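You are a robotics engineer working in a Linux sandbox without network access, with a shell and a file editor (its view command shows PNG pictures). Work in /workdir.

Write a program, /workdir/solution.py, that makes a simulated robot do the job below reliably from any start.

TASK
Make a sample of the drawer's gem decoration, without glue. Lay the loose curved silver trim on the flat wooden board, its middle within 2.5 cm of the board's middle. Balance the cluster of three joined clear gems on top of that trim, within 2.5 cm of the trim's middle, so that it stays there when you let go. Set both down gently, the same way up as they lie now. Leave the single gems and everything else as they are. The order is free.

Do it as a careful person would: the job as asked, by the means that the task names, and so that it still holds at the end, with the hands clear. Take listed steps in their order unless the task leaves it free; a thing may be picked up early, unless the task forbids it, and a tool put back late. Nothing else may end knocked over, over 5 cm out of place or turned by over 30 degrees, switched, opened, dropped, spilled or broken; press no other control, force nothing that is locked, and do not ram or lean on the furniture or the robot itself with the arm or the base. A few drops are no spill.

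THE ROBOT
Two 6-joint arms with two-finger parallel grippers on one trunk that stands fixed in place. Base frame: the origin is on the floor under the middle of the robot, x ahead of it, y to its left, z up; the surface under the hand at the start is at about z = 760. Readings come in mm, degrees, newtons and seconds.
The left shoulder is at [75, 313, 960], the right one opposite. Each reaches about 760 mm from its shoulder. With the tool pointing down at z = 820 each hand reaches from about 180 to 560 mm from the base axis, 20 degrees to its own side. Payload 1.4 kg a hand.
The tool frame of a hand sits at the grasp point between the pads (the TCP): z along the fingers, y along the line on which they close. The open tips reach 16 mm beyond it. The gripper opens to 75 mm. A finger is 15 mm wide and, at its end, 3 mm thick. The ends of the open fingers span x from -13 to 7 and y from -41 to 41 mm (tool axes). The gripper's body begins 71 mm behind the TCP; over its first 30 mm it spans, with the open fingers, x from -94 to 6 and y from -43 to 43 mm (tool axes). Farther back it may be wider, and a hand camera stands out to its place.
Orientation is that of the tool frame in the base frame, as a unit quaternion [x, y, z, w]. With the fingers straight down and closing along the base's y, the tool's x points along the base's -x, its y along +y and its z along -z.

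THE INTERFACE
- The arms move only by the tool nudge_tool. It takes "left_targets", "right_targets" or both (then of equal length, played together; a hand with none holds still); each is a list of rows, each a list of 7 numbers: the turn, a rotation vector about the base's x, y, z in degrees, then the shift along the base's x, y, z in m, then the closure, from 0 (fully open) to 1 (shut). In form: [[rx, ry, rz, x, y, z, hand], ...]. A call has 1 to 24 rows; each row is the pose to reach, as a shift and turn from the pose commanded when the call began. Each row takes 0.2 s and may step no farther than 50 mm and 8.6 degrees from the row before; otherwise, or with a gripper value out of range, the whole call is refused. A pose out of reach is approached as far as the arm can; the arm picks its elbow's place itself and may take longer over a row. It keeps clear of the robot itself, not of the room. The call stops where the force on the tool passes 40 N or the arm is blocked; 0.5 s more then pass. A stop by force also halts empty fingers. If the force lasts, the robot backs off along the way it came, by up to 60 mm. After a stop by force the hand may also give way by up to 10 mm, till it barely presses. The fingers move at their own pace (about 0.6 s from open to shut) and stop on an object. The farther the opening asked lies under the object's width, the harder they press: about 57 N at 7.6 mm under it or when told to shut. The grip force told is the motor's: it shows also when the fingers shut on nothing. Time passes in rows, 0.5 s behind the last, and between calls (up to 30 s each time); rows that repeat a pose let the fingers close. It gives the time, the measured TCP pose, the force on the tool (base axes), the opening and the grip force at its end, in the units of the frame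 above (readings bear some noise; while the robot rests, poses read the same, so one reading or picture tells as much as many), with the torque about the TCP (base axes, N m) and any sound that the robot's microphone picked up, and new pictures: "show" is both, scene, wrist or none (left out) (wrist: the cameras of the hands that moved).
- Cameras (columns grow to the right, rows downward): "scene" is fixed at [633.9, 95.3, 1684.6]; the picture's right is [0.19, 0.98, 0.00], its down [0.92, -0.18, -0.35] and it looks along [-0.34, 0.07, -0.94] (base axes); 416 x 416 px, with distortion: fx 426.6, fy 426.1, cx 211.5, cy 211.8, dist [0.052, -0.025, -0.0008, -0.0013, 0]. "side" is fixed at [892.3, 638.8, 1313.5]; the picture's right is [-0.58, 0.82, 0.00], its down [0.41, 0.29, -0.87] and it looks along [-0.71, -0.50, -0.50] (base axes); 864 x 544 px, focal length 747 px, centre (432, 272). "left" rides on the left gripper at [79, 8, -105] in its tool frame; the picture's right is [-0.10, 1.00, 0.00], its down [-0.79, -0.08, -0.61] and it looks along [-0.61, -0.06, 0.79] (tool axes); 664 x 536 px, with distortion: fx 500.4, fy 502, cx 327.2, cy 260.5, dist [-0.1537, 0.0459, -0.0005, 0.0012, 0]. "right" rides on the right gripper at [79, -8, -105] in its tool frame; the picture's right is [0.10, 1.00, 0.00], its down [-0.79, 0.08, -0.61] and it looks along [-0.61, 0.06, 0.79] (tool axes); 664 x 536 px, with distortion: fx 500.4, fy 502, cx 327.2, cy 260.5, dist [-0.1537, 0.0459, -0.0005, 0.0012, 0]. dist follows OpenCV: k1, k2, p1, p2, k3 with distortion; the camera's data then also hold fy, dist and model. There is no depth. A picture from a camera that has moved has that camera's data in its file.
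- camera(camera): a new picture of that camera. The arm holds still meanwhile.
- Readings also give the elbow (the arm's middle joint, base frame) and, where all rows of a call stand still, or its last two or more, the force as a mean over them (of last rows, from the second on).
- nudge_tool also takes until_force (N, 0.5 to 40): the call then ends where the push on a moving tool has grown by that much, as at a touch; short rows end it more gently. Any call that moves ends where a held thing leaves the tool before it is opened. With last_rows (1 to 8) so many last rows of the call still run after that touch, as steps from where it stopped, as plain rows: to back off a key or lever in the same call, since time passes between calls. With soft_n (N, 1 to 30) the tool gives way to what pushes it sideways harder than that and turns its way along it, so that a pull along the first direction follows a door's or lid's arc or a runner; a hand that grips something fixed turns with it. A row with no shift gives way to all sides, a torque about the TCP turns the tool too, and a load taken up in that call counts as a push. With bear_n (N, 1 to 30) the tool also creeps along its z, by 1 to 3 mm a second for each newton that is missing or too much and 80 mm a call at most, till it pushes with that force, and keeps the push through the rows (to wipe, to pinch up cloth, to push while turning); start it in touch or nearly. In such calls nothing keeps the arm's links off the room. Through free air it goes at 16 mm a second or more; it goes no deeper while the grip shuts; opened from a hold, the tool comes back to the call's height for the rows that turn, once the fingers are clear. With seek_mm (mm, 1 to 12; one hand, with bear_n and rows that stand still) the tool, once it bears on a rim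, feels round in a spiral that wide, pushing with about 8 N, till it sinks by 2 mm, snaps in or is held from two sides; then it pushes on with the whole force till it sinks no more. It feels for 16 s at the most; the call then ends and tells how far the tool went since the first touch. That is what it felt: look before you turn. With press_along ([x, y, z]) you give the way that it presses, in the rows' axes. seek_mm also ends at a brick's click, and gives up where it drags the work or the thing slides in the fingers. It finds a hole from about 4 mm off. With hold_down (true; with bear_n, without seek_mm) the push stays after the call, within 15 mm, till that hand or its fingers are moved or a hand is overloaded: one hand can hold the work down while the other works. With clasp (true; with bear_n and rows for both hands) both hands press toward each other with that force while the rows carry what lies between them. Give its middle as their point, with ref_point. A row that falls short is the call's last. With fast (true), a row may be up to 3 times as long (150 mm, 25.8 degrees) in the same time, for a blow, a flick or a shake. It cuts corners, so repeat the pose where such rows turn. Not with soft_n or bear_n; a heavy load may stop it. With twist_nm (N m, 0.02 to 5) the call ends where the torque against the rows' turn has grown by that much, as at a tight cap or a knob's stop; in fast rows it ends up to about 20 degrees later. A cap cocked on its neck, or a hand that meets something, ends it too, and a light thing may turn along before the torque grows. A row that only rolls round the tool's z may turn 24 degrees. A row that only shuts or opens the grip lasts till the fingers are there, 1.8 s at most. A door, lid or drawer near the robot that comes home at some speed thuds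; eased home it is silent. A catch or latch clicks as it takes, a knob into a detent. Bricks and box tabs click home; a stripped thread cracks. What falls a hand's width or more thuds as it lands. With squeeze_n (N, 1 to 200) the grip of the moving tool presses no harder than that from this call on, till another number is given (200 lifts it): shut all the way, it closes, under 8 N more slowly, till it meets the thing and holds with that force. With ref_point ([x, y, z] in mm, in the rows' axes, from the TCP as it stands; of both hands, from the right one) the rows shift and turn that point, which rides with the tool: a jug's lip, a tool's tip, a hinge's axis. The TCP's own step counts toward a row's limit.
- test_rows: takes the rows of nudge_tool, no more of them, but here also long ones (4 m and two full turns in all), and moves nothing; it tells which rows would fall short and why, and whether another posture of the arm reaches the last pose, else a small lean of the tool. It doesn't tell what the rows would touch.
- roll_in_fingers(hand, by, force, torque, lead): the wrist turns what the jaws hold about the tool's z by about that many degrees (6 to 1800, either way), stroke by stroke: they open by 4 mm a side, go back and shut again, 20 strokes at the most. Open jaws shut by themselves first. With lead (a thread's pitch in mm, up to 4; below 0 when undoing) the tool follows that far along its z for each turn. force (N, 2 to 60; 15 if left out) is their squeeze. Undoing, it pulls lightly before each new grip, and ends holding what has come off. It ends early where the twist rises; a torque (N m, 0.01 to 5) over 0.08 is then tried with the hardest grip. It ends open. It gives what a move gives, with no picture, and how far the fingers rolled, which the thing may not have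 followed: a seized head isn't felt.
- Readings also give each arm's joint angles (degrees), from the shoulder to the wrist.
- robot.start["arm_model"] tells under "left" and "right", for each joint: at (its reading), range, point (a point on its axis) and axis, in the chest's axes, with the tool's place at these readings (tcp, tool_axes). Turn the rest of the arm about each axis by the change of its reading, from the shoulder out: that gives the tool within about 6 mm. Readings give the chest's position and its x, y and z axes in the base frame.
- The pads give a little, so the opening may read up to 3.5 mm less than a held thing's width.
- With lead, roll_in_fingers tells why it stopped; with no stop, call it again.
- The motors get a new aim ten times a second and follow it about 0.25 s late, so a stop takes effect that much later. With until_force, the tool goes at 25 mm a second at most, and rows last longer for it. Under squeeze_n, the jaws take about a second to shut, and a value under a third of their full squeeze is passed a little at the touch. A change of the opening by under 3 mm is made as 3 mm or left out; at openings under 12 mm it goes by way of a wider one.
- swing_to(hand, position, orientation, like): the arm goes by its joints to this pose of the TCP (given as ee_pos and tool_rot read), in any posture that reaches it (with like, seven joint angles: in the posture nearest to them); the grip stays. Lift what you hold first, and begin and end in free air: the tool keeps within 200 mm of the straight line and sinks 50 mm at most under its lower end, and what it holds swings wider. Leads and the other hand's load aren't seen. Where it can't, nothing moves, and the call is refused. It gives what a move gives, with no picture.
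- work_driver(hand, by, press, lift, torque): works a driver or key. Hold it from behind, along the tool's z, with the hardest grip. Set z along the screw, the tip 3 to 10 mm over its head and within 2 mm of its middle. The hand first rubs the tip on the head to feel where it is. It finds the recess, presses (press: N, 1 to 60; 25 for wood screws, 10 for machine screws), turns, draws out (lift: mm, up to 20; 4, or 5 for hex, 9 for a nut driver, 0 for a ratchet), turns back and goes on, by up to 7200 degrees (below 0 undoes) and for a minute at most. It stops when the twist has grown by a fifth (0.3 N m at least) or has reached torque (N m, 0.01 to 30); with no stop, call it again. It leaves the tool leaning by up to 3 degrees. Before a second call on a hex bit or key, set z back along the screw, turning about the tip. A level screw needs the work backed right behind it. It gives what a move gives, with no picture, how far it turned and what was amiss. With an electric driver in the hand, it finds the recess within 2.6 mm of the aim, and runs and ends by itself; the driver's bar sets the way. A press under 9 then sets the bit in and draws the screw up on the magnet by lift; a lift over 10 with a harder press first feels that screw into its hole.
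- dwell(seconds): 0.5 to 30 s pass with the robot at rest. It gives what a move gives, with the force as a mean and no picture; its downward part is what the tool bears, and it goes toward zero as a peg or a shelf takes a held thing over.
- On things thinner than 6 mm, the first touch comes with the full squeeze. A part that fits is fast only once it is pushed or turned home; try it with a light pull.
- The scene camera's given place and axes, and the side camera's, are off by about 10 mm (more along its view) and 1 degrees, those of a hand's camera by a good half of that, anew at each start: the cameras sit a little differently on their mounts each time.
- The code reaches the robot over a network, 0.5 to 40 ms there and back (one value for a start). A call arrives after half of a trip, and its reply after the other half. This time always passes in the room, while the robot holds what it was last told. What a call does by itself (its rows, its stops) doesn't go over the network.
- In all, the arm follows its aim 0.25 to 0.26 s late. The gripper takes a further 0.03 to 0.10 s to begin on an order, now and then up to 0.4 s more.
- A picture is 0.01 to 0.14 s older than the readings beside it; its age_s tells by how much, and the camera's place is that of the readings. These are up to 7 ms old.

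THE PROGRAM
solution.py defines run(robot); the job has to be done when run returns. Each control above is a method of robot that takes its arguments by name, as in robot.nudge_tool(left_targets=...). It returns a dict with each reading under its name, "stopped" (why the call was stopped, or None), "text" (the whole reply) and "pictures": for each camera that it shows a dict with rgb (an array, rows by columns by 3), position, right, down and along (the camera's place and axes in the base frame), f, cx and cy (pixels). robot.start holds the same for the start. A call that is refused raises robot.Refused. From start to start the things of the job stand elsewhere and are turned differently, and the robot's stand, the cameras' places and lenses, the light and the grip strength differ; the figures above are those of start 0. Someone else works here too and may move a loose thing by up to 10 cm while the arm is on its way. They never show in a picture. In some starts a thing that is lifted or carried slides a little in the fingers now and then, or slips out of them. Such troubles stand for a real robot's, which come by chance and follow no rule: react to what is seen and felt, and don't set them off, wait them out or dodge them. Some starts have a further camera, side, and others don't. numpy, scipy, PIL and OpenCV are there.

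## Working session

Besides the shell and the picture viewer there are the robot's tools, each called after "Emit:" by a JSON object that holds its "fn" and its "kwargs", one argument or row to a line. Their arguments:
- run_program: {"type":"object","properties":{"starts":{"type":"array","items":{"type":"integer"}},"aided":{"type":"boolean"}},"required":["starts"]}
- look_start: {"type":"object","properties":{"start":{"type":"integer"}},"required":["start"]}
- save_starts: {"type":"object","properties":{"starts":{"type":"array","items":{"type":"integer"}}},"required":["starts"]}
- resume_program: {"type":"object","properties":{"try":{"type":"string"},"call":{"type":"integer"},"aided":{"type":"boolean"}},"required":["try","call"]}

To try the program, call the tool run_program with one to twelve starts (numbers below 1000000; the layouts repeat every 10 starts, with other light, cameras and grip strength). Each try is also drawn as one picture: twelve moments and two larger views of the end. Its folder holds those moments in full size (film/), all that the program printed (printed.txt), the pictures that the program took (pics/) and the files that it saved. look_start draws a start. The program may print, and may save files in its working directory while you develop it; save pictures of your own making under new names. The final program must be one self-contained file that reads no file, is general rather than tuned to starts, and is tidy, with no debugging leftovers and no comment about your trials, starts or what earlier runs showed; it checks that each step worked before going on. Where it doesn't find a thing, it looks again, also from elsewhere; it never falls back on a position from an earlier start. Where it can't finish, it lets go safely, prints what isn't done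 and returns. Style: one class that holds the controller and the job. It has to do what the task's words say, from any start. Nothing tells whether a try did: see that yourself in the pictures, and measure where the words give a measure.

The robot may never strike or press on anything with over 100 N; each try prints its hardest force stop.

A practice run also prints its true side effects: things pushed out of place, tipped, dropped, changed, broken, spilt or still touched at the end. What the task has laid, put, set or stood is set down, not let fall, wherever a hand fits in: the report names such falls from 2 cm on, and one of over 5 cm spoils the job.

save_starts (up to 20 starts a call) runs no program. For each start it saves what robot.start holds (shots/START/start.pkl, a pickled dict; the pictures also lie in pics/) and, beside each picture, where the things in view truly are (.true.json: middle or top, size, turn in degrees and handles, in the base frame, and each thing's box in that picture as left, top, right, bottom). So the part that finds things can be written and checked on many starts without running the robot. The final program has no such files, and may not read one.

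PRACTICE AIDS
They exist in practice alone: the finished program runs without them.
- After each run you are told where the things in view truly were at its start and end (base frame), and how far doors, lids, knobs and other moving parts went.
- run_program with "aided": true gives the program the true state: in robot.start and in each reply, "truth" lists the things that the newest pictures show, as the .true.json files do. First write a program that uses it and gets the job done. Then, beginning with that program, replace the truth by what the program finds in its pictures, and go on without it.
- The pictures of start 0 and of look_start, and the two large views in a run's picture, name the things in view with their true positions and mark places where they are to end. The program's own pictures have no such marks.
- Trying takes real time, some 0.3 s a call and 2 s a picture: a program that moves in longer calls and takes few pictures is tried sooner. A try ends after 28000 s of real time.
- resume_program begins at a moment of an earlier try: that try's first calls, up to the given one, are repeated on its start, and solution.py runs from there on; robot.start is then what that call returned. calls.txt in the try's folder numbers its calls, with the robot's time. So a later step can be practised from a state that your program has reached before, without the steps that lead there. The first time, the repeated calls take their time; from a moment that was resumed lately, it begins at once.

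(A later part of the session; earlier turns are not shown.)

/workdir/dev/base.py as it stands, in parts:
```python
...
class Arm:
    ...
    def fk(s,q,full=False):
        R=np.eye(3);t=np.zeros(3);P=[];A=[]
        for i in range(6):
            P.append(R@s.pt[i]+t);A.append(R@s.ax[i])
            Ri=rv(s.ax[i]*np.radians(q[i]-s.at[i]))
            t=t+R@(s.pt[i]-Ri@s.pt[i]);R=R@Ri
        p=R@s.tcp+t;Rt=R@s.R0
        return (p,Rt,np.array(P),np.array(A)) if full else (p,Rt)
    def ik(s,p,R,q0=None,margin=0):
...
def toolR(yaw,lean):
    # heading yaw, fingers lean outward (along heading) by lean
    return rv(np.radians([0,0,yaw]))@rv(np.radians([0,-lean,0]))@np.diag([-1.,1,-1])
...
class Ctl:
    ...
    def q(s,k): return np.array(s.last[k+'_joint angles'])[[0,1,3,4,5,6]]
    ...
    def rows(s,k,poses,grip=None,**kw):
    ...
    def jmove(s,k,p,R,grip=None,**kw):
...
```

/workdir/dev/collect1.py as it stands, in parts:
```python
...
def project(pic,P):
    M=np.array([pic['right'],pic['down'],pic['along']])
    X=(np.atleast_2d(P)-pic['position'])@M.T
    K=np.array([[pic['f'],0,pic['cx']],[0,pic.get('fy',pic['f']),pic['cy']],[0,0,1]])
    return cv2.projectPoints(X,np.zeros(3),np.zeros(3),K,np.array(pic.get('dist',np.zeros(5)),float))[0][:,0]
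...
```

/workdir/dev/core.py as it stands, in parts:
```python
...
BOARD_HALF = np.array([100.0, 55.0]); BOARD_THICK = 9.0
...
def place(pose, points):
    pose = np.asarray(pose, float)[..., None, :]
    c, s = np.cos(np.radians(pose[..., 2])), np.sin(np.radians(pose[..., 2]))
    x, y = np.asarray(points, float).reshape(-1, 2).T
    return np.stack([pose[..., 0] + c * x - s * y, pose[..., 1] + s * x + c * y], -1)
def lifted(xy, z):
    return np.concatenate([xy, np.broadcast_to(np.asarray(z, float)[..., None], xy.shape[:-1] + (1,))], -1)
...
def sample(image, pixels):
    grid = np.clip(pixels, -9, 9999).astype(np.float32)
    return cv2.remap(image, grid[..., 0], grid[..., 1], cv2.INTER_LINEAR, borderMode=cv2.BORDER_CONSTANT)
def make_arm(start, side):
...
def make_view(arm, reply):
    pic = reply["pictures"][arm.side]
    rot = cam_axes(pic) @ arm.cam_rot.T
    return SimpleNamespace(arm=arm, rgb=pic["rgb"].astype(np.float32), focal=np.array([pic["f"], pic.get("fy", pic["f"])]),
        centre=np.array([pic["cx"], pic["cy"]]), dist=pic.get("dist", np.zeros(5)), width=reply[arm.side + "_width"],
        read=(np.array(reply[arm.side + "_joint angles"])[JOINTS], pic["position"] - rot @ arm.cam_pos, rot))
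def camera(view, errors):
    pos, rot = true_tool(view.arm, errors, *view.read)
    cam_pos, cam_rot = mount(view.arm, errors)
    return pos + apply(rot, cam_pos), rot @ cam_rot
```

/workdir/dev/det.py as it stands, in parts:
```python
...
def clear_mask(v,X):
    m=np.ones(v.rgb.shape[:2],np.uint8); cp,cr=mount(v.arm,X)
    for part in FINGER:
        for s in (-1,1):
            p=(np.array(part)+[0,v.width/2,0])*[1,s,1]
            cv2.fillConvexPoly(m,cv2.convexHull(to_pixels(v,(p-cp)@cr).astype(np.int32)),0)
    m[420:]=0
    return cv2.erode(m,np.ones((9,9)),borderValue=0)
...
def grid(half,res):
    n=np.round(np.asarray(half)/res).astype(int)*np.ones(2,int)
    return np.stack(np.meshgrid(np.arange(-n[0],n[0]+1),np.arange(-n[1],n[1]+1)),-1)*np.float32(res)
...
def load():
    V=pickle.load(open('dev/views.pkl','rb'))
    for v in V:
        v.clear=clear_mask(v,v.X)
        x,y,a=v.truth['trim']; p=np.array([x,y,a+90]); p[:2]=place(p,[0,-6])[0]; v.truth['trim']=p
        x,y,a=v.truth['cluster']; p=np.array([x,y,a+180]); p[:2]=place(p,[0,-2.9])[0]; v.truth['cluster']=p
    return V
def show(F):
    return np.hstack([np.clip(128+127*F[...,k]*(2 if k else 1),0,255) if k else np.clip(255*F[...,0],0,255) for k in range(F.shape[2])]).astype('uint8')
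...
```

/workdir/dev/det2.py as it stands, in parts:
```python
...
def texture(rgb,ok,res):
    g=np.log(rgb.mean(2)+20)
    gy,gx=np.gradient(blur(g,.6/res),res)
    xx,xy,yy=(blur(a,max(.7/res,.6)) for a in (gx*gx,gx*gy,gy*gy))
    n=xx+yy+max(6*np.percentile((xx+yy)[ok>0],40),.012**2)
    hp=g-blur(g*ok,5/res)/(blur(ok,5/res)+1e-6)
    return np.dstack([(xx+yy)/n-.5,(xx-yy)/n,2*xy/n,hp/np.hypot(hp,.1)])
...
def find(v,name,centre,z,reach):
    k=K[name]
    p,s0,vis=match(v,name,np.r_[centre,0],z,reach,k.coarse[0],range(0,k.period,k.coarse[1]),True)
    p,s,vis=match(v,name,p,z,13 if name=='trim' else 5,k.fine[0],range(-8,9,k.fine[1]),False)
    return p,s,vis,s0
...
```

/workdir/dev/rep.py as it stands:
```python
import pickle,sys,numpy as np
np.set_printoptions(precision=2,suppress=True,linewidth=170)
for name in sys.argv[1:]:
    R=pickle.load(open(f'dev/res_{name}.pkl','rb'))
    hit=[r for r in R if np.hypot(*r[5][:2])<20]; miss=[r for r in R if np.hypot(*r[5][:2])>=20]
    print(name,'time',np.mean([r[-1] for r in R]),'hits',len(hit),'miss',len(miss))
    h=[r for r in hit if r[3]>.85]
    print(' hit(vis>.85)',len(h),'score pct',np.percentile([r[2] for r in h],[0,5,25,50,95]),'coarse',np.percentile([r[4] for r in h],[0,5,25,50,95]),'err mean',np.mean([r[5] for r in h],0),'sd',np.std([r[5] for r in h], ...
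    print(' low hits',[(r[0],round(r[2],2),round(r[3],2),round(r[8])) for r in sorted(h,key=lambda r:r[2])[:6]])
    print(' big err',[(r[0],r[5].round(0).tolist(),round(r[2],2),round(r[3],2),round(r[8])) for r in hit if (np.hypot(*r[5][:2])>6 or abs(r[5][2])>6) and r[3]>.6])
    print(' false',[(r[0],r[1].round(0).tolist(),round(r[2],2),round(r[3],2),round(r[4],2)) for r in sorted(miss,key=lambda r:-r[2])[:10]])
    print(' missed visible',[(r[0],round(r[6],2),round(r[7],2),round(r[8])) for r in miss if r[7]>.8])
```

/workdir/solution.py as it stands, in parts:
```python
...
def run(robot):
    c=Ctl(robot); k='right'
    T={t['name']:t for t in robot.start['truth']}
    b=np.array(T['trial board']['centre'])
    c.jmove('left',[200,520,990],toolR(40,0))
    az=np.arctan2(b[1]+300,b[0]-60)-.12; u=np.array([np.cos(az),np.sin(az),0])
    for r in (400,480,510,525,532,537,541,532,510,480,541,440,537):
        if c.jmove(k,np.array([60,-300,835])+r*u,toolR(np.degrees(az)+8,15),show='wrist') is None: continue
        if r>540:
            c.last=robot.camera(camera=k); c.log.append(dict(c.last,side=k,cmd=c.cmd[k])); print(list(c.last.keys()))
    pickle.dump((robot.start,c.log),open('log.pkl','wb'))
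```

Emit:
{"fn": "run_program", "kwargs": {
  "starts": [23],
  "aided": true
}}

```text
start 23: the program crashed; ended at 11 s after 9 calls; force stops 0; side effects: none; picture: runs/006_start23/film.png
truly, at the start (base frame, mm): silver trim middle [539.0, 98.0, 772.0], turned -90.0 degrees; trial board middle [375.0, 275.0, 764.0], turned 87.0 degrees; gem cluster middle [447.0, -76.0, 763.0], turned -14.0 degrees; clear gem middle [636.0, 488.0, 767.0], turned 155.0 degrees; clear gem middle [657.0, 471.0, 767.0], turned -133.0 degrees; white dish middle [655.0, 475.0, 773.0], turned -90.0 degrees; clear gem middle [664.0, 493.0, 767.0], turned -67.0 degrees; clear gem middle [685.0, 477.0, 767.0], turned -128.0 degrees
truly, at the end (base frame, mm): silver trim middle [539.0, 98.0, 772.0], turned -90.0 degrees; trial board middle [375.0, 275.0, 764.0], turned 87.0 degrees; gem cluster middle [447.0, -76.0, 763.0], turned -14.0 degrees; clear gem middle [628.0, 463.0, 767.0], turned -137.0 degrees; clear gem middle [649.0, 447.0, 767.0], turned -8.0 degrees; clear gem middle [636.0, 488.0, 767.0], turned 155.0 degrees; clear gem middle [657.0, 471.0, 767.0], turned -133.0 degrees; white dish middle [655.0, 475.0, 773.0], turned -90.0 degrees
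left cmd [200. 520. 990.] err [0.1 3.1 0.2] [ 0.3  0.1 -0. ] F [2.6, 5.3, 2.6] w 74.9 None
right cmd [292.8  25.3 835. ] err [ 3.4 -1.   5.9] [ 0.4 -0.7 -0.6] F [0.5, -0.2, 2.4] w 74.9 None
right cmd [339.3  90.3 835. ] err [ 2.1 -1.5  3. ] [ 0.1 -0.4 -0.6] F [-3.5, -5.9, -0.2] w 74.9 None
right cmd [356.8 114.7 835. ] err [ 2.1 -2.1  4.8] [ 0.1 -0.4 -0.6] F [-5.3, -6.8, -0.7] w 74.9 None
right cmd [365.5 126.9 835. ] err [ 2.6 -0.8  5.2] [ 0.2 -0.4 -0.6] F [-2.8, -4.2, 0.6] w 74.9 None
right cmd [369.6 132.6 835. ] err [ 2.6 -0.   5.5] [ 0.2 -0.4 -0.5] F [-2.3, -2.8, -0.3] w 74.9 None
right cmd [372.5 136.7 835. ] err [3.  0.8 6.4] [ 0.3 -0.5 -0.5] F [2.5, 3.1, 2.5] w 74.9 None
right cmd [374.8 139.9 835. ] err [ 2.  -0.8  2.7] [-0.1 -0.3 -0.5] F [2.0, 2.6, 0.5] w 74.9 None
['stopped', 'text', 'taken', 'truth', 'pictures']
Traceback (most recent call last):
  File "solution.py", line 88, in run
    if c.jmove(k,np.array([60,-300,835])+r*u,toolR(np.degrees(az)+8,15),show='wrist') is None: continue
       ~~~~~~~^^^^^^^^^^^^^^^^^^^^^^^^^^^^^^^^^^^^^^^^^^^^^^^^^^^^^^^^^^^^^^^^^^^^^^^
  File "solution.py", line 73, in jmove
    a=s.arm[k]; q0,_=a.ik(*s.cmd[k],s.q(k)); q1,e=a.ik(np.array(p,float),R,margin=3)
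                                    ~~~^^^
  File "solution.py", line 48, in q
    def q(s,k): return np.array(s.last[k+'_joint angles'])[[0,1,3,4,5,6]]
                                ~~~~~~^^^^^^^^^^^^^^^^^^^
KeyError: 'right_joint angles'
```

```bash
cd /workdir && sed -i 's/c.last=robot.camera(camera=k);/c.last={**c.last,**robot.camera(camera=k)};/; s/; print(list(c.last.keys()))//' solution.py
```

```text
(no output)
```

Emit:
{"fn": "run_program", "kwargs": {
  "starts": [23],
  "aided": true
}}

```text
start 23: the program ran to its end; ended at 19 s after 16 calls; force stops 0; side effects: none; picture: runs/007_start23/film.png
truly, at the start (base frame, mm): silver trim middle [539.0, 98.0, 772.0], turned -90.0 degrees; trial board middle [375.0, 275.0, 764.0], turned 87.0 degrees; gem cluster middle [447.0, -76.0, 763.0], turned -14.0 degrees; clear gem middle [636.0, 488.0, 767.0], turned 155.0 degrees; clear gem middle [657.0, 471.0, 767.0], turned -133.0 degrees; white dish middle [655.0, 475.0, 773.0], turned -90.0 degrees; clear gem middle [664.0, 493.0, 767.0], turned -67.0 degrees; clear gem middle [685.0, 477.0, 767.0], turned -128.0 degrees
truly, at the end (base frame, mm): silver trim middle [539.0, 98.0, 772.0], turned -90.0 degrees; trial board middle [375.0, 275.0, 764.0], turned 87.0 degrees; gem cluster middle [447.0, -76.0, 763.0], turned -14.0 degrees; clear gem middle [628.0, 463.0, 767.0], turned -137.0 degrees; clear gem middle [649.0, 447.0, 767.0], turned -8.0 degrees; clear gem middle [636.0, 488.0, 767.0], turned 155.0 degrees; clear gem middle [657.0, 471.0, 767.0], turned -133.0 degrees; white dish middle [655.0, 475.0, 773.0], turned -90.0 degrees
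left cmd [200. 520. 990.] err [-0.4  3.   0.1] [ 0.4  0.3 -0. ] F [1.4, 2.1, 1.1] w 74.9 None
right cmd [292.8  25.3 835. ] err [ 2.9 -0.5  5.8] [ 0.4 -0.6 -0.5] F [0.0, 0.1, 1.1] w 74.9 None
right cmd [339.3  90.3 835. ] err [ 2.3 -1.2  3.2] [ 0.3 -0.3 -0.3] F [-6.4, -8.5, -0.2] w 74.9 None
right cmd [356.8 114.7 835. ] err [ 2.2 -1.3  5.3] [ 0.3 -0.3 -0.3] F [-3.5, -5.3, 0.0] w 74.9 None
right cmd [365.5 126.9 835. ] err [ 2.1 -1.1  5.2] [ 0.2 -0.3 -0.2] F [-1.3, -1.8, 0.5] w 74.9 None
right cmd [369.6 132.6 835. ] err [ 2.1 -0.1  5.1] [ 0.4 -0.3 -0.2] F [-2.4, -2.9, -0.2] w 74.9 None
right cmd [372.5 136.7 835. ] err [2.8 0.9 7. ] [ 0.5 -0.5 -0.2] F [2.0, 2.0, 3.0] w 74.9 None
right cmd [374.8 139.9 835. ] err [ 0.3 -2.4 -4.7] [-0.7  0.4 -0.2] F [2.6, 3.9, -0.6] w 74.9 None
right cmd [369.6 132.6 835. ] err [2.5 0.9 2.7] [ 0.7 -0.6 -0.3] F [-6.3, -10.6, -2.2] w 74.9 None
right cmd [356.8 114.7 835. ] err [ -2.6  -7.5 -15.6] [-2.2  1.5 -0.3] F [0.4, 1.2, -4.3] w 74.9 None
right cmd [339.3  90.3 835. ] err [ 2.8  0.5 -2.3] [-0.2 -0.  -0.2] F [3.9, 4.8, 0.1] w 74.9 None
right cmd [374.8 139.9 835. ] err [-1.6 -5.  -4.5] [-1.2  0.7 -0.2] F [3.5, 4.8, 0.7] w 74.9 None
right cmd [316.1  57.8 835. ] err [-3.7 -5.7 -9.3] [-1.   0.7 -0. ] F [-1.7, -3.9, -2.7] w 74.9 None
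right cmd [372.5 136.7 835. ] err [-0.4 -0.4  4.1] [-0.2 -0.   0. ] F [-1.1, -1.5, 0.1] w 74.9 None
```

```bash
cd /workdir && python - <<'E'
import sys; sys.path.insert(0,'dev')
from det2 import *
from PIL import Image
V={v.tag:v for v in load()}; X=V['23r30'].X; tr=V['23r30'].truth
st,log=pickle.load(open('runs/007_start23/log.pkl','rb')); arm=make_arm(st,'right'); T=[]
for l in log[1:]:
    v=make_view(arm,l); v.pos,v.rot=camera(v,X); v.clear=clear_mask(v,X)
    p,s,vis,_=find(v,'board',tr['board'][:2],769,80)
    du=project(v,np.r_[p[:2],769])-project(v,np.r_[tr['board'][:2],769])
    print(v.read[0],p-tr['board'],'px',du,round(s,2),l['pictures']['right']['age_s'],l['right_ft_force'])
    T.append(cv2.resize(l['pictures']['right']['rgb'],None,fx=.5,fy=.5))
Image.fromarray(np.vstack([np.hstack(T[i:i+5]) for i in(0,5)])).save('m.png')
E
python dev/rep.py trim | sed 's/np.float[0-9]*//g'
```

```text
[54.1 29.4 99.2 35.8 88.1 -7.7] [-1.82 -5.83 -1.  ] px [-0.47 -3.03] 0.77 0.024 [0.0, 0.1, 1.1]
[54.1 47.1 69.9 47.7 88.  -7.7] [ 0.17 -2.01  0.  ] px [-1.25 -1.28] 0.68 0.033 [-6.4, -8.5, -0.2]
[54.1 55.6 54.  55.1 88.  -7.7] [ 0.17 -2.01  0.  ] px [-1.27 -1.52] 0.63 0.034 [-3.5, -5.3, 0.0]
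[54.2 61.5 42.9 60.5 88.  -7.7] [-0.17 -1.99  0.  ] px [-0.65 -1.78] 0.63 0.045 [-1.3, -1.8, 0.5]
[54.2 65.1 35.9 63.6 88.  -7.7] [0. 0. 0.] px [0. 0.] 0.64 0.022 [-2.4, -2.9, -0.2]
[54.2 68.8 28.1 67.5 88.  -7.7] [-0.17 -1.99  0.  ] px [-0.63 -1.94] 0.66 0.033 [2.0, 2.0, 3.0]
[54.3 74.7 18.9 72.3 88.  -7.7] [-14. -20.   1.] px [ 17.99 -25.81] 0.58 0.034 [2.6, 3.9, -0.6]
[54.3 74.7 18.9 72.3 88.  -7.7] [-12. -18.   1.] px [ 14.86 -22.76] 0.59 0.027 [2.6, 3.9, -0.6]
[54.3 64.8 37.  62.4 88.  -7.7] [41.99 43.83 -4.  ] px [-47.44  46.51] 0.59 0.028 [-6.3, -10.6, -2.2]
[54.2 58.1 53.8 55.8 88.  -7.7] [28.35 21.97 -5.  ] px [-34.6   23.01] 0.44 0.028 [0.4, 1.2, -4.3]
[54.2 48.5 68.8 48.  88.  -7.8] [ 1.83 -1.82  0.  ] px [-3.77 -0.68] 0.65 0.039 [3.9, 4.8, 0.1]
[54.3 73.3 21.7 71.5 88.  -7.7] [-25.99 -35.83   0.  ] px [ 35.45 -49.33] 0.45 0.016 [3.5, 4.8, 0.7]
[54.3 73.3 21.7 71.5 88.  -7.7] [-28. -40.   0.] px [ 38.13 -54.99] 0.42 0.043 [3.5, 4.8, 0.7]
[54.4 38.9 87.2 40.3 88.  -7.8] [14. 28.  4.] px [-5.17 15.98] 0.39 0.018 [-1.7, -3.9, -2.7]
[54.4 69.3 27.9 68.1 88.  -7.7] [-16. -24.   2.] px [ 19.17 -31.01] 0.55 0.028 [-1.1, -1.5, 0.1]Traceback (most recent call last):
  File "/workdir/dev/rep.py", line 4, in <module>
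    R=pickle.load(open(f'dev/res_{name}.pkl','rb'))
                  ~~~~^^^^^^^^^^^^^^^^^^^^^^^^^^^^
FileNotFoundError: [Errno 2] No such file or directory: 'dev/res_trim.pkl'
```

View /workdir/m.png

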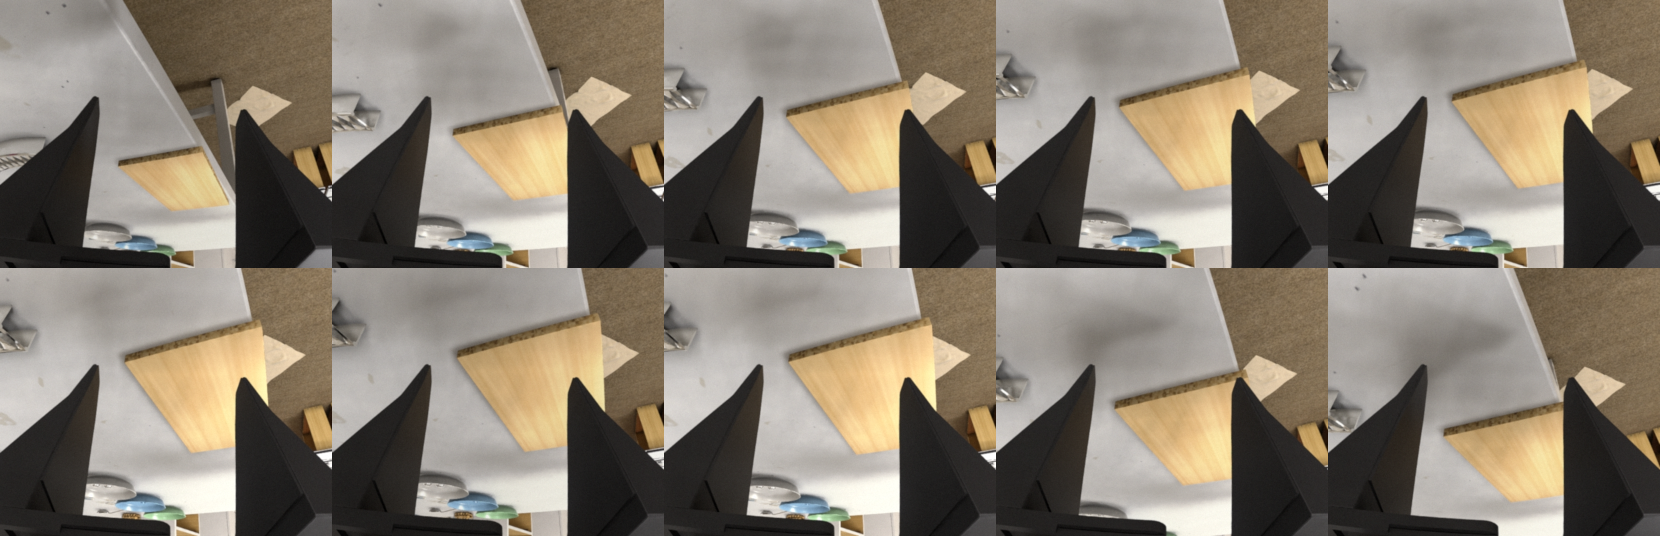

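```bash
cd /workdir && (cat dev/base.py; cat <<'E'
def run(robot):
    c=Ctl(robot); k='right'
    T={t['name']:t for t in robot.start['truth']}
    b=np.array(T['trial board']['centre'])
    c.jmove('left',[200,520,990],toolR(40,0))
    az=np.arctan2(b[1]+300,b[0]-60)-.12; u=np.array([np.cos(az),np.sin(az),0]); R=toolR(np.degrees(az)+8,15); a=c.arm[k]
    def hold(n):
        for i in range(n): c.rows(k,[c.cmd[k]],show='wrist')
    P=lambda r: np.array([60,-300,835])+r*u
    c.jmove(k,P(480),R,show='wrist')
    c.jmove(k,P(541),R,show='wrist'); hold(3)
    c.jmove(k,P(532),R,show='wrist'); hold(3)
    c.jmove(k,P(440),R,show='wrist'); hold(2)
    for r in (541,532,440):
        q0,_=a.ik(*c.cmd[k],c.q(k)); q1,_=a.ik(P(r),R,margin=3); n=int(np.abs(q1-q0).max()/4)+2
        c.rows(k,[a.fk(q0+(q1-q0)*i/n) for i in range(1,n+1)],show='wrist'); hold(1)
    pickle.dump((robot.start,c.log),open('log.pkl','wb'))
E
) > solution.py; cat /tmp/trim.log
```

```text
(no output)
```

Emit:
{"fn": "run_program", "kwargs": {
  "starts": [23],
  "aided": true
}}

```text
start 23: the program ran to its end; ended at 26 s after 19 calls; force stops 0; side effects: none; picture: runs/008_start23/film.png
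truly, at the start (base frame, mm): silver trim middle [539.0, 98.0, 772.0], turned -90.0 degrees; trial board middle [375.0, 275.0, 764.0], turned 87.0 degrees; gem cluster middle [447.0, -76.0, 763.0], turned -14.0 degrees; clear gem middle [636.0, 488.0, 767.0], turned 155.0 degrees; clear gem middle [657.0, 471.0, 767.0], turned -133.0 degrees; white dish middle [655.0, 475.0, 773.0], turned -90.0 degrees; clear gem middle [664.0, 493.0, 767.0], turned -67.0 degrees; clear gem middle [685.0, 477.0, 767.0], turned -128.0 degrees
truly, at the end (base frame, mm): silver trim middle [539.0, 98.0, 772.0], turned -90.0 degrees; trial board middle [375.0, 275.0, 764.0], turned 87.0 degrees; gem cluster middle [447.0, -76.0, 763.0], turned -14.0 degrees
left cmd [200. 520. 990.] err [-0.9  3.1 -0.1] [0.3 0.1 0.1] F [1.4, 2.2, 1.1] w 74.9 None
right cmd [339.3  90.3 835. ] err [ 1.5 -4.6  4.2] [-0.1 -0.1 -0.5] F [-2.7, -3.8, -0.2] w 74.9 None
right cmd [374.8 139.9 835. ] err [-0.1 -6.5 -6.3] [-1.1  0.7 -0.4] F [5.7, 6.3, -0.6] w 74.9 None
right cmd [374.8 139.9 835. ] err [ 0.8 -4.5 -8.2] [-0.8  0.4 -0.4] F [5.7, 6.5, -0.6] w 74.9 None
right cmd [374.8 139.9 835. ] err [ -0.   -5.6 -10.1] [-1.2  0.8 -0.4] F [3.9, 4.3, -1.2] w 74.9 None
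right cmd [374.8 139.9 835. ] err [ -0.   -5.6 -10. ] [-1.2  0.8 -0.4] F [3.4, 5.1, -0.4] w 74.9 None
right cmd [369.6 132.6 835. ] err [ 1.6 -2.9 -2.4] [-0.1 -0.1 -0.4] F [-6.6, -10.4, -0.8] w 74.9 None
right cmd [369.6 132.6 835. ] err [ 2.2 -2.1  0.2] [ 0.1 -0.2 -0.3] F [-4.9, -8.4, -1.0] w 74.9 None
right cmd [369.6 132.6 835. ] err [ 2.2 -2.   0.3] [ 0.1 -0.2 -0.3] F [-5.4, -7.3, -2.4] w 74.9 None
right cmd [369.6 132.6 835. ] err [ 2.2 -2.   0.3] [ 0.1 -0.2 -0.3] F [-6.3, -7.5, -1.5] w 74.9 None
right cmd [316.1  57.8 835. ] err [ 0.  -5.1 -8. ] [-0.9  0.5 -0.3] F [1.0, 1.1, -2.5] w 74.9 None
right cmd [316.1  57.8 835. ] err [ 0.  -5.1 -8. ] [-0.9  0.5 -0.3] F [1.1, 0.6, -0.8] w 74.9 None
right cmd [316.1  57.8 835. ] err [ 0. -5. -8.] [-0.9  0.5 -0.3] F [0.9, 0.5, -2.0] w 74.9 None
right cmd [374.8 139.9 835. ] err [ 1.3 -2.2  4.4] [ 0.  -0.1 -0.2] F [-5.5, -7.7, -0.1] w 74.9 None
right cmd [374.8 139.9 835. ] err [1.8 0.8 7.9] [ 0.5 -0.5 -0.2] F [1.1, 1.5, 1.7] w 74.9 None
right cmd [369.6 132.6 835. ] err [ -3.6  -6.8 -14. ] [-1.8  1.2 -0.2] F [4.2, 6.0, -1.3] w 74.9 None
right cmd [369.6 132.6 835. ] err [ -3.2  -6.5 -13.5] [-1.7  1.2 -0.2] F [-1.4, -1.7, -2.3] w 74.9 None
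right cmd [316.1  57.8 835. ] err [ 1.8 -0.4 -4.7] [-0.7  0.4 -0.1] F [3.3, 5.7, -1.2] w 74.9 None
right cmd [316.1  57.8 835. ] err [ 1.7 -0.5 -4.8] [-0.7  0.4 -0.1] F [3.1, 4.4, -0.4] w 74.9 None
```

```bash
cd /workdir && cat > dev/sweep.py <<'E'
import sys; sys.path.insert(0,'dev')
from det2 import *
from PIL import Image
V={v.tag:v for v in load()}; X=V['23r30'].X; tr=V['23r30'].truth
st,log=pickle.load(open(sys.argv[1]+'/log.pkl','rb')); arm=make_arm(st,'right'); T=[]
for l in log[1:]:
    v=make_view(arm,l); v.pos,v.rot=camera(v,X); v.clear=clear_mask(v,X)
    p,s,vis,_=find(v,'board',tr['board'][:2],769,80)
    du=project(v,np.r_[p[:2],769])-project(v,np.r_[tr['board'][:2],769])
    print(l['clock'],v.read[0],'px',du.round(),round(s,2),l['pictures']['right']['age_s'],l['right_ft_force'],l['right_moment'])
    im=l['pictures']['right']['rgb'].copy(); cv2.polylines(im,[project(v,lifted(place(tr['board'],np.array([(-1,-1),(1,-1),(1,1),(-1,1)])*BOARD_HALF),769)).astype(np.int32)],True,(255,0,0),2)
    T.append(cv2.resize(im,None,fx=.42,fy=.42))
T+=[T[0]*0]*6
Image.fromarray(np.vstack([np.hstack(T[i:i+6]) for i in(0,6,12)])).save('m.png')
E
python dev/sweep.py runs/008_start23; python dev/rep.py trim | sed 's/np.float[0-9]*//g'
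```

```text
5.2 [54.  46.7 70.5 48.  88.1 -7.7] px [-1. -1.] 0.67 0.017 [-2.7, -3.8, -0.2] [-0.03, 0.02, -0.01]
6.4 [54.1 72.4 23.8 70.2 88.1 -7.7] px [ 36. -49.] 0.45 0.028 [5.7, 6.3, -0.6] [-0.06, 0.04, -0.04]
7.1 [54.1 72.6 23.9 69.6 88.1 -7.7] px [  7. -12.] 0.64 0.019 [5.7, 6.5, -0.6] [-0.06, 0.0, -0.02]
7.9 [54.1 73.  23.6 69.9 88.1 -7.7] px [1. 2.] 0.6 0.044 [3.9, 4.3, -1.2] [-0.04, 0.04, -0.03]
8.7 [54.1 73.  23.6 69.9 88.1 -7.7] px [1. 2.] 0.6 0.045 [3.4, 5.1, -0.4] [-0.04, 0.02, -0.02]
9.7 [54.1 64.9 37.8 62.5 88.1 -7.7] px [-25.  23.] 0.52 0.022 [-6.6, -10.4, -0.8] [0.09, -0.05, 0.0]
10.4 [54.1 64.9 37.3 62.7 88.1 -7.7] px [0. 0.] 0.63 0.014 [-4.9, -8.4, -1.0] [0.03, -0.05, -0.02]
11.2 [54.1 64.9 37.3 62.7 88.1 -7.7] px [0. 0.] 0.63 0.038 [-5.4, -7.3, -2.4] [0.01, -0.03, 0.0]
11.9 [54.1 64.9 37.2 62.7 88.1 -7.7] px [0. 0.] 0.63 0.04 [-6.3, -7.5, -1.5] [0.03, -0.02, -0.05]
13.3 [54.  39.1 86.5 40.5 88.  -7.8] px [-2. -2.] 0.54 0.016 [1.0, 1.1, -2.5] [0.01, -0.01, -0.03]
14.1 [54.1 39.2 86.5 40.5 88.  -7.8] px [-3. -3.] 0.54 0.041 [1.1, 0.6, -0.8] [0.0, -0.01, 0.0]
14.9 [54.1 39.2 86.5 40.5 88.  -7.8] px [-3. -3.] 0.53 0.019 [0.9, 0.5, -2.0] [0.03, -0.03, 0.02]
19.0 [54.2 71.8 22.6 70.5 88.1 -7.7] px [  6. -14.] 0.65 0.021 [-5.5, -7.7, -0.1] [0.05, -0.08, -0.05]
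19.8 [54.3 72.  21.6 70.7 88.1 -7.7] px [0. 0.] 0.67 0.022 [1.1, 1.5, 1.7] [-0.06, 0.04, -0.01]
21.4 [54.3 66.4 37.6 63.4 88.1 -7.7] px [-12.   6.] 0.49 0.022 [4.2, 6.0, -1.3] [-0.06, 0.03, 0.01]
22.1 [54.3 66.3 37.5 63.4 88.1 -7.7] px [-1. -2.] 0.52 0.013 [-1.4, -1.7, -2.3] [-0.05, -0.04, -0.03]
25.5 [54.2 39.6 84.9 41.4 88.  -7.8] px [-6. -3.] 0.6 0.041 [3.3, 5.7, -1.2] [-0.05, -0.02, -0.03]
26.3 [54.2 39.6 84.9 41.4 88.  -7.8] px [-3. -3.] 0.6 0.032 [3.1, 4.4, -0.4] [-0.06, 0.0, -0.01]Traceback (most recent call last):
  File "/workdir/dev/rep.py", line 4, in <module>
    R=pickle.load(open(f'dev/res_{name}.pkl','rb'))
                  ~~~~^^^^^^^^^^^^^^^^^^^^^^^^^^^^
FileNotFoundError: [Errno 2] No such file or directory: 'dev/res_trim.pkl'
```

View /workdir/m.png

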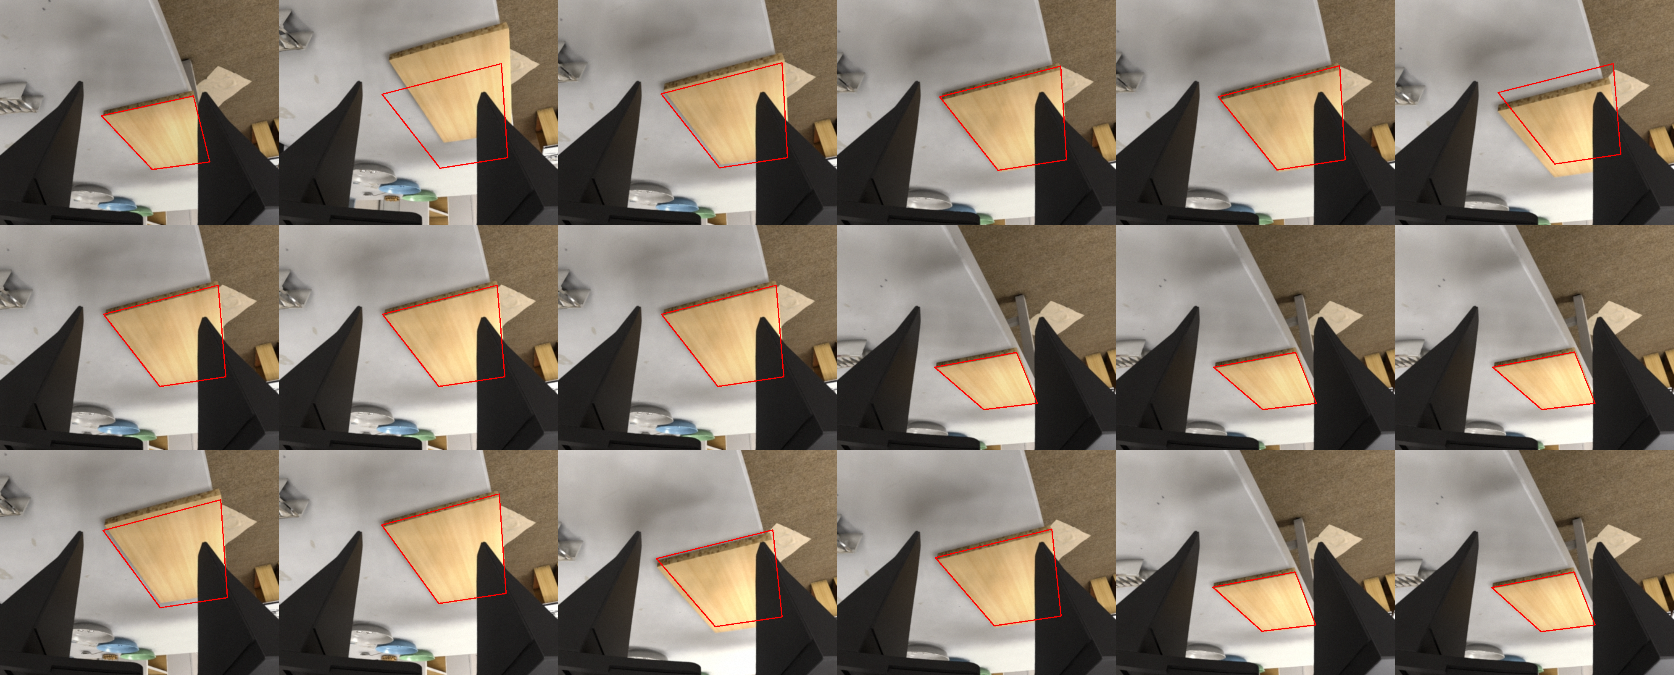

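```bash
cd /workdir
sleep 240; cat /tmp/trim.log; ps aux | grep det2 | head -2; python dev/rep.py trim | sed 's/np.float[0-9]*//g'
```

```text
agent     2453  0.0  0.0   4320  2588 ?        S    23:12   0:00 grep det2
trim time 7.84277306927575 hits 45 miss 45
 hit(vis>.85) 31 score pct [0.46 0.58 0.7  0.73 0.8 ] coarse [0.39 0.53 0.62 0.64 0.7 ] err mean [ 0.59 -1.48 -0.71] sd [2.34 1.48 0.92]
 low hits [('26r35', 0.46, (1.0), 367), ('20l7', 0.55, (0.9), 454), ('20l4', 0.6, (1.0), 429), ('24r31', 0.67, (1.0), 181), ('28r31', 0.68, (1.0), 212), ('21l12', 0.69, (1.0), 220)]
 big err [('20l7', [-10.0, -0.0, -5.0], 0.55, (0.9), 454), ('21l3', [-10.0, -2.0, -5.0], 0.59, (0.74), 542), ('29l5', [-9.0, -1.0, -5.0], 0.48, (0.73), 416)]
 false [('26r21', [575.0, -116.0, -5.0], 0.61, (0.94), 0.56), ('25l3', [431.0, 75.0, 353.0], 0.45, (0.66), 0.4), ('27r24', [413.0, 122.0, 355.0], 0.43, (0.74), 0.4), ('26l15', [568.0, -119.0, 349.0], 0.42, (0.88), 0.4), ('23r30', [484.0, 77.0, -3.0], 0.37, (0.8), 0.35), ('29l8', [446.0, 130.0, 178.0], 0.31, (0.94), 0.27), ('24r25', [532.0, 28.0, 348.0], 0.31, (0.62), 0.28), ('23l5', [320.0, 138.0, 91.0], 0.29, (0.96), 0.28), ('28r25', [235.0, 382.0, 7.0], 0.26, (0.99), 0.26), ('21l6', [434.0, 18.0, 1.0], 0.26, (0.57), 0.24)]
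 missed visible [('23r30', -0.02, (1.0), 216)]
```

```bash
cd /workdir && cat > dev/v4.py <<'E'
from det2 import *
from PIL import Image
V={v.tag:v for v in load()}; T=[]
for tag in '20l7 21l3 29l5 26r21 25l3 27r24 26l15 26r35 20l4 29l8'.split():
    v=V[tag]; G=grid((95,45),.5); pix=project(v,lifted(place(v.truth['trim'],G).reshape(G.shape),783))
    ok=sample(v.clear,pix).astype(np.float32); rgb=sample(v.rgb,pix); F=texture(rgb.astype(np.float32),ok,.5)*ok[...,None]; F[...,0]+=.5
    cv2.putText(rgb,tag,(2,12),0,.4,(255,0,0))
    T.append(np.hstack([rgb,np.dstack([show(F[...,[0,1,3]])]*3)]))
Image.fromarray(np.vstack(T[:8])).save('m.png')
E
python dev/v4.py
```

```text
(no output)
```

View /workdir/m.png

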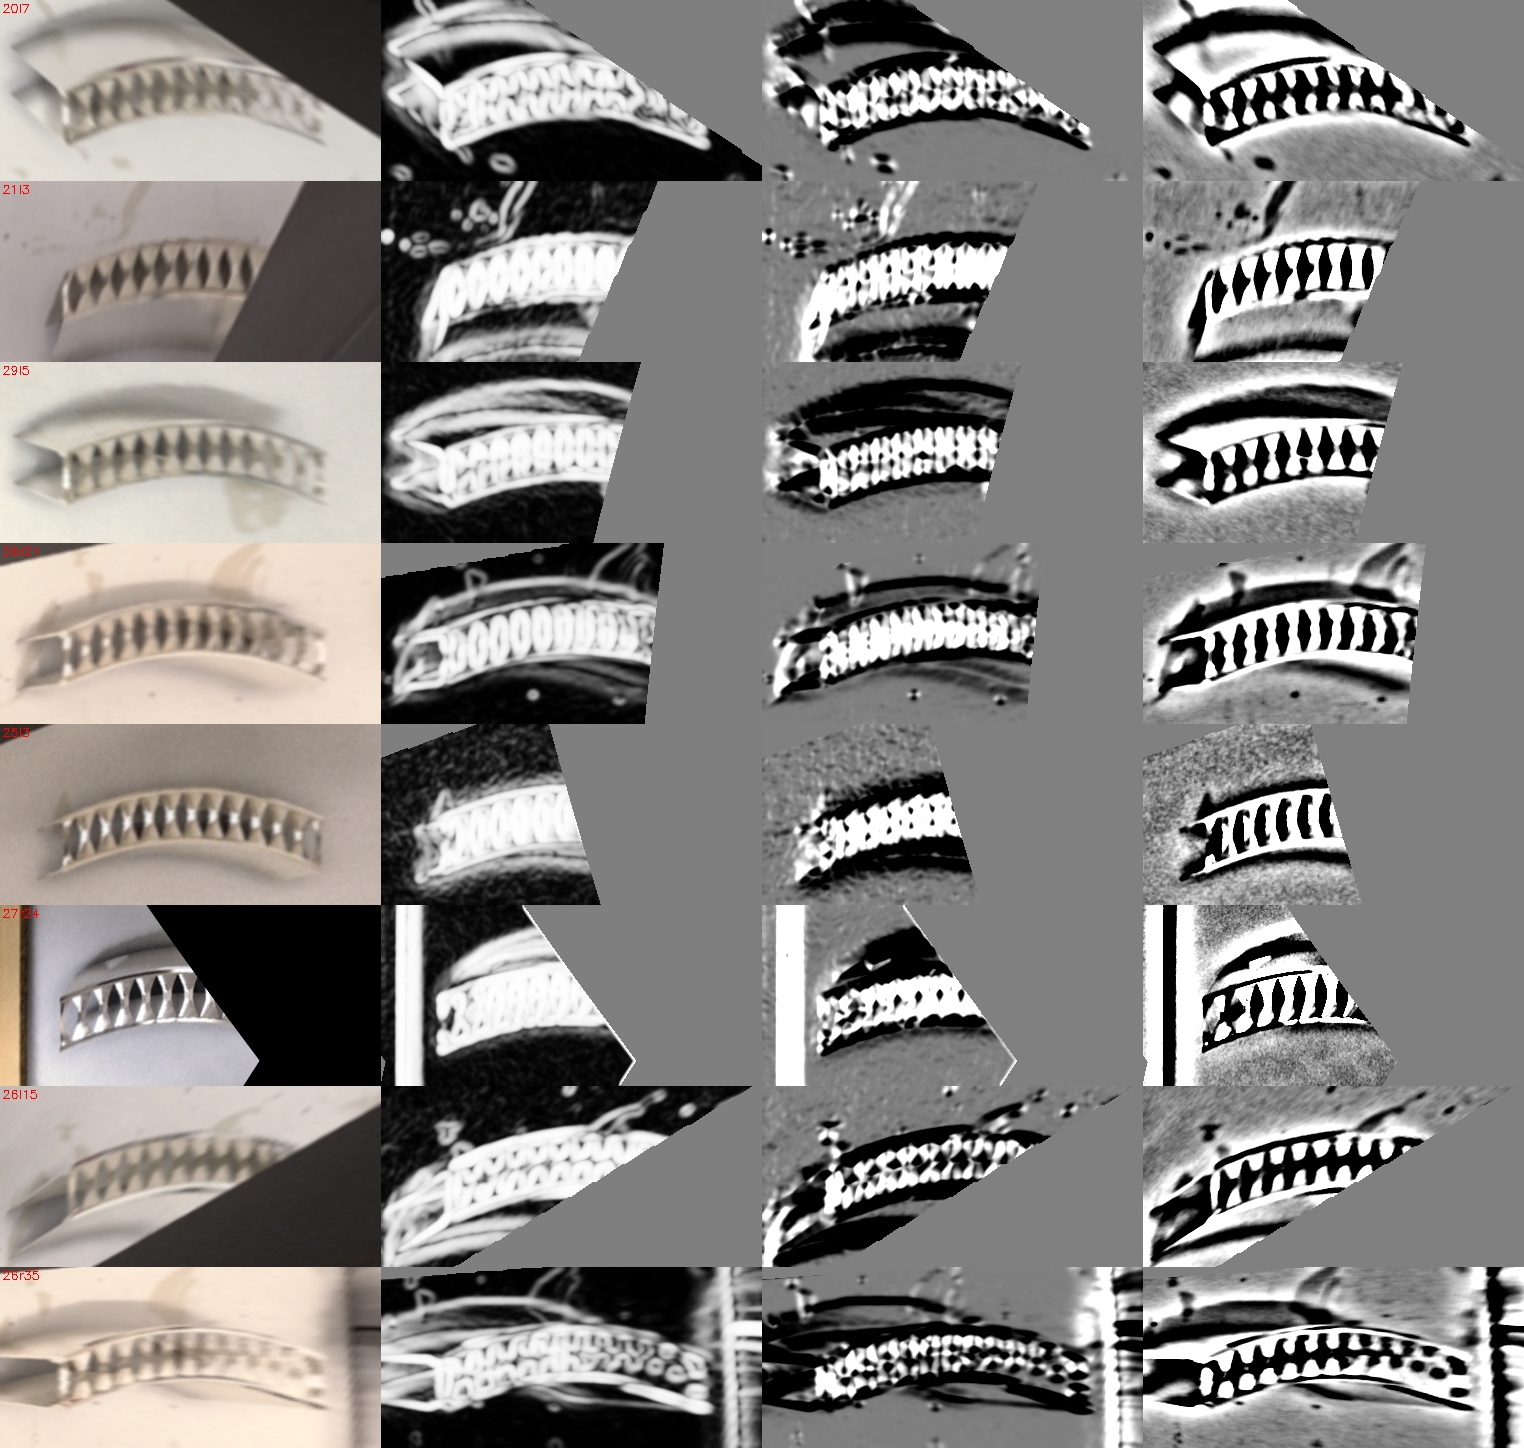

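```bash
cd /workdir && python - <<'E'
import pickle,numpy as np
np.set_printoptions(precision=2,suppress=True,linewidth=170)
for s in range(20):
    st=pickle.load(open(f'shots/{s}/start.pkl','rb')); print(s,st['left_ee_pos'],st['left_tool_rot'],st['right_ee_pos'],st['right_tool_rot'],st['left_width'])
print(pickle.load(open('dev/prior.pkl','rb')))
E
grep -rh "stopped\|Stopped" runs/00[23]*/printed.txt | head -5
```

```text
0 [236.9, 489.1, 1003.4] [-0.002, 1.0, 0.005, -0.002] [260.9, -75.4, 1007.9] [-0.002, 1.0, 0.005, -0.002] 75.0
1 [292.3, 160.4, 986.4] [-0.001, 1.0, -0.003, -0.001] [318.0, -98.0, 940.9] [-0.001, 1.0, 0.005, 0.0] 75.0
2 [311.6, 121.6, 983.8] [0.002, 1.0, 0.002, 0.003] [357.6, -166.9, 941.2] [0.0, 1.0, 0.004, 0.002] 75.0
3 [380.2, 271.7, 940.7] [0.001, 1.0, 0.003, 0.003] [270.5, -39.6, 962.3] [-0.002, 1.0, -0.001, 0.003] 74.9
4 [350.3, 185.4, 940.7] [-0.001, 1.0, 0.003, 0.004] [265.4, -60.5, 981.4] [-0.002, 1.0, 0.003, -0.001] 75.0
5 [296.6, 153.0, 1008.9] [-0.001, 1.0, -0.005, 0.001] [317.1, -105.4, 980.8] [-0.003, 1.0, -0.003, 0.002] 75.1
6 [260.9, 78.5, 1017.8] [0.001, 1.0, -0.005, 0.0] [343.3, -194.2, 940.3] [0.001, 1.0, 0.003, 0.0] 75.0
7 [334.1, 209.1, 940.1] [0.001, 1.0, -0.004, 0.002] [270.5, -39.8, 966.4] [-0.001, 1.0, 0.0, 0.003] 74.9
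8 [315.8, 103.7, 941.0] [0.002, 1.0, -0.004, -0.001] [309.2, -127.3, 1008.3] [-0.002, 1.0, 0.0, 0.004] 74.9
9 [344.9, 195.7, 940.8] [0.0, 1.0, 0.001, 0.005] [267.4, -57.4, 974.1] [-0.002, 1.0, -0.001, 0.004] 75.0
10 [281.2, 178.5, 1003.0] [0.0, 1.0, -0.003, -0.001] [313.6, -110.6, 941.2] [-0.002, 1.0, 0.005, 0.0] 75.0
11 [290.4, 163.7, 1016.0] [0.0, 1.0, -0.002, -0.001] [259.9, -79.6, 1004.7] [0.0, 1.0, 0.004, -0.001] 75.0
12 [255.5, 93.4, 1015.1] [0.003, 1.0, -0.003, -0.001] [303.4, -138.9, 977.0] [0.0, 1.0, 0.004, 0.001] 75.0
13 [273.3, 192.5, 1022.5] [0.001, 1.0, 0.0, 0.002] [271.0, -35.2, 940.5] [-0.002, 1.0, -0.002, 0.002] 74.9
14 [303.9, 137.5, 967.1] [0.0, 1.0, -0.004, 0.0] [317.2, -100.5, 941.0] [-0.002, 1.0, 0.004, 0.0] 74.9
15 [363.4, 155.7, 941.1] [-0.001, 1.0, -0.005, 0.003] [310.7, -116.8, 965.6] [-0.002, 1.0, 0.003, -0.003] 75.0
16 [319.4, 94.2, 941.5] [0.002, 1.0, -0.004, 0.001] [358.6, -164.8, 940.7] [0.001, 1.0, 0.003, 0.0] 75.0
17 [338.5, 202.3, 940.3] [0.001, 1.0, -0.004, 0.002] [271.1, -37.0, 940.3] [-0.001, 1.0, 0.001, 0.003] 75.0
18 [260.2, 79.4, 984.7] [0.003, 1.0, -0.004, -0.002] [309.5, -126.3, 1002.5] [-0.002, 1.0, 0.0, 0.004] 75.1
19 [328.8, 222.2, 940.5] [0.0, 1.0, 0.001, 0.005] [321.5, -91.0, 940.5] [-0.002, 1.0, -0.002, 0.003] 75.1
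(array([-0.02,  0.13,  0.44,  0.64, -0.25, -0.58,  0.  ,  0.04, -0.02,  0.56,  0.87, -0.01, -0.05, -1.11,  0.06,  4.99, -0.29, -2.72,  0.  ,  0.  ,  0.  , -1.35, -0.49,
        3.51]), array([0.26, 0.11, 0.24, 1.64, 1.28, 2.27, 0.  , 0.01, 0.04, 0.11, 0.18, 0.3 , 0.19, 0.14, 0.27, 7.56, 3.01, 0.96, 0.28, 0.33, 0.45, 4.03, 4.21, 3.65]), array([0.13, 0.05, 0.03, 0.05, 0.03, 0.04]))
left cmd [420.   0. 753.] err [-3.3  1.5 50.1] [ 0.7  1.  -0.6] F [-0.4, -1.3, 0.3] w 52.2 stopped in row 3 (left hand): the force on the tool changed by as much as was asked; the commanded pose now lies on the row's line, as far along as the tool got
left cmd [420.   0. 753.] err [-2.4  2.  49.7] [ 0.3  0.6 -0.5] F [-1.1, 0.8, -1.0] w 52.2 stopped in row 3 (left hand): the force on the tool changed by as much as was asked; the commanded pose now lies on the row's line, as far along as the tool got
```

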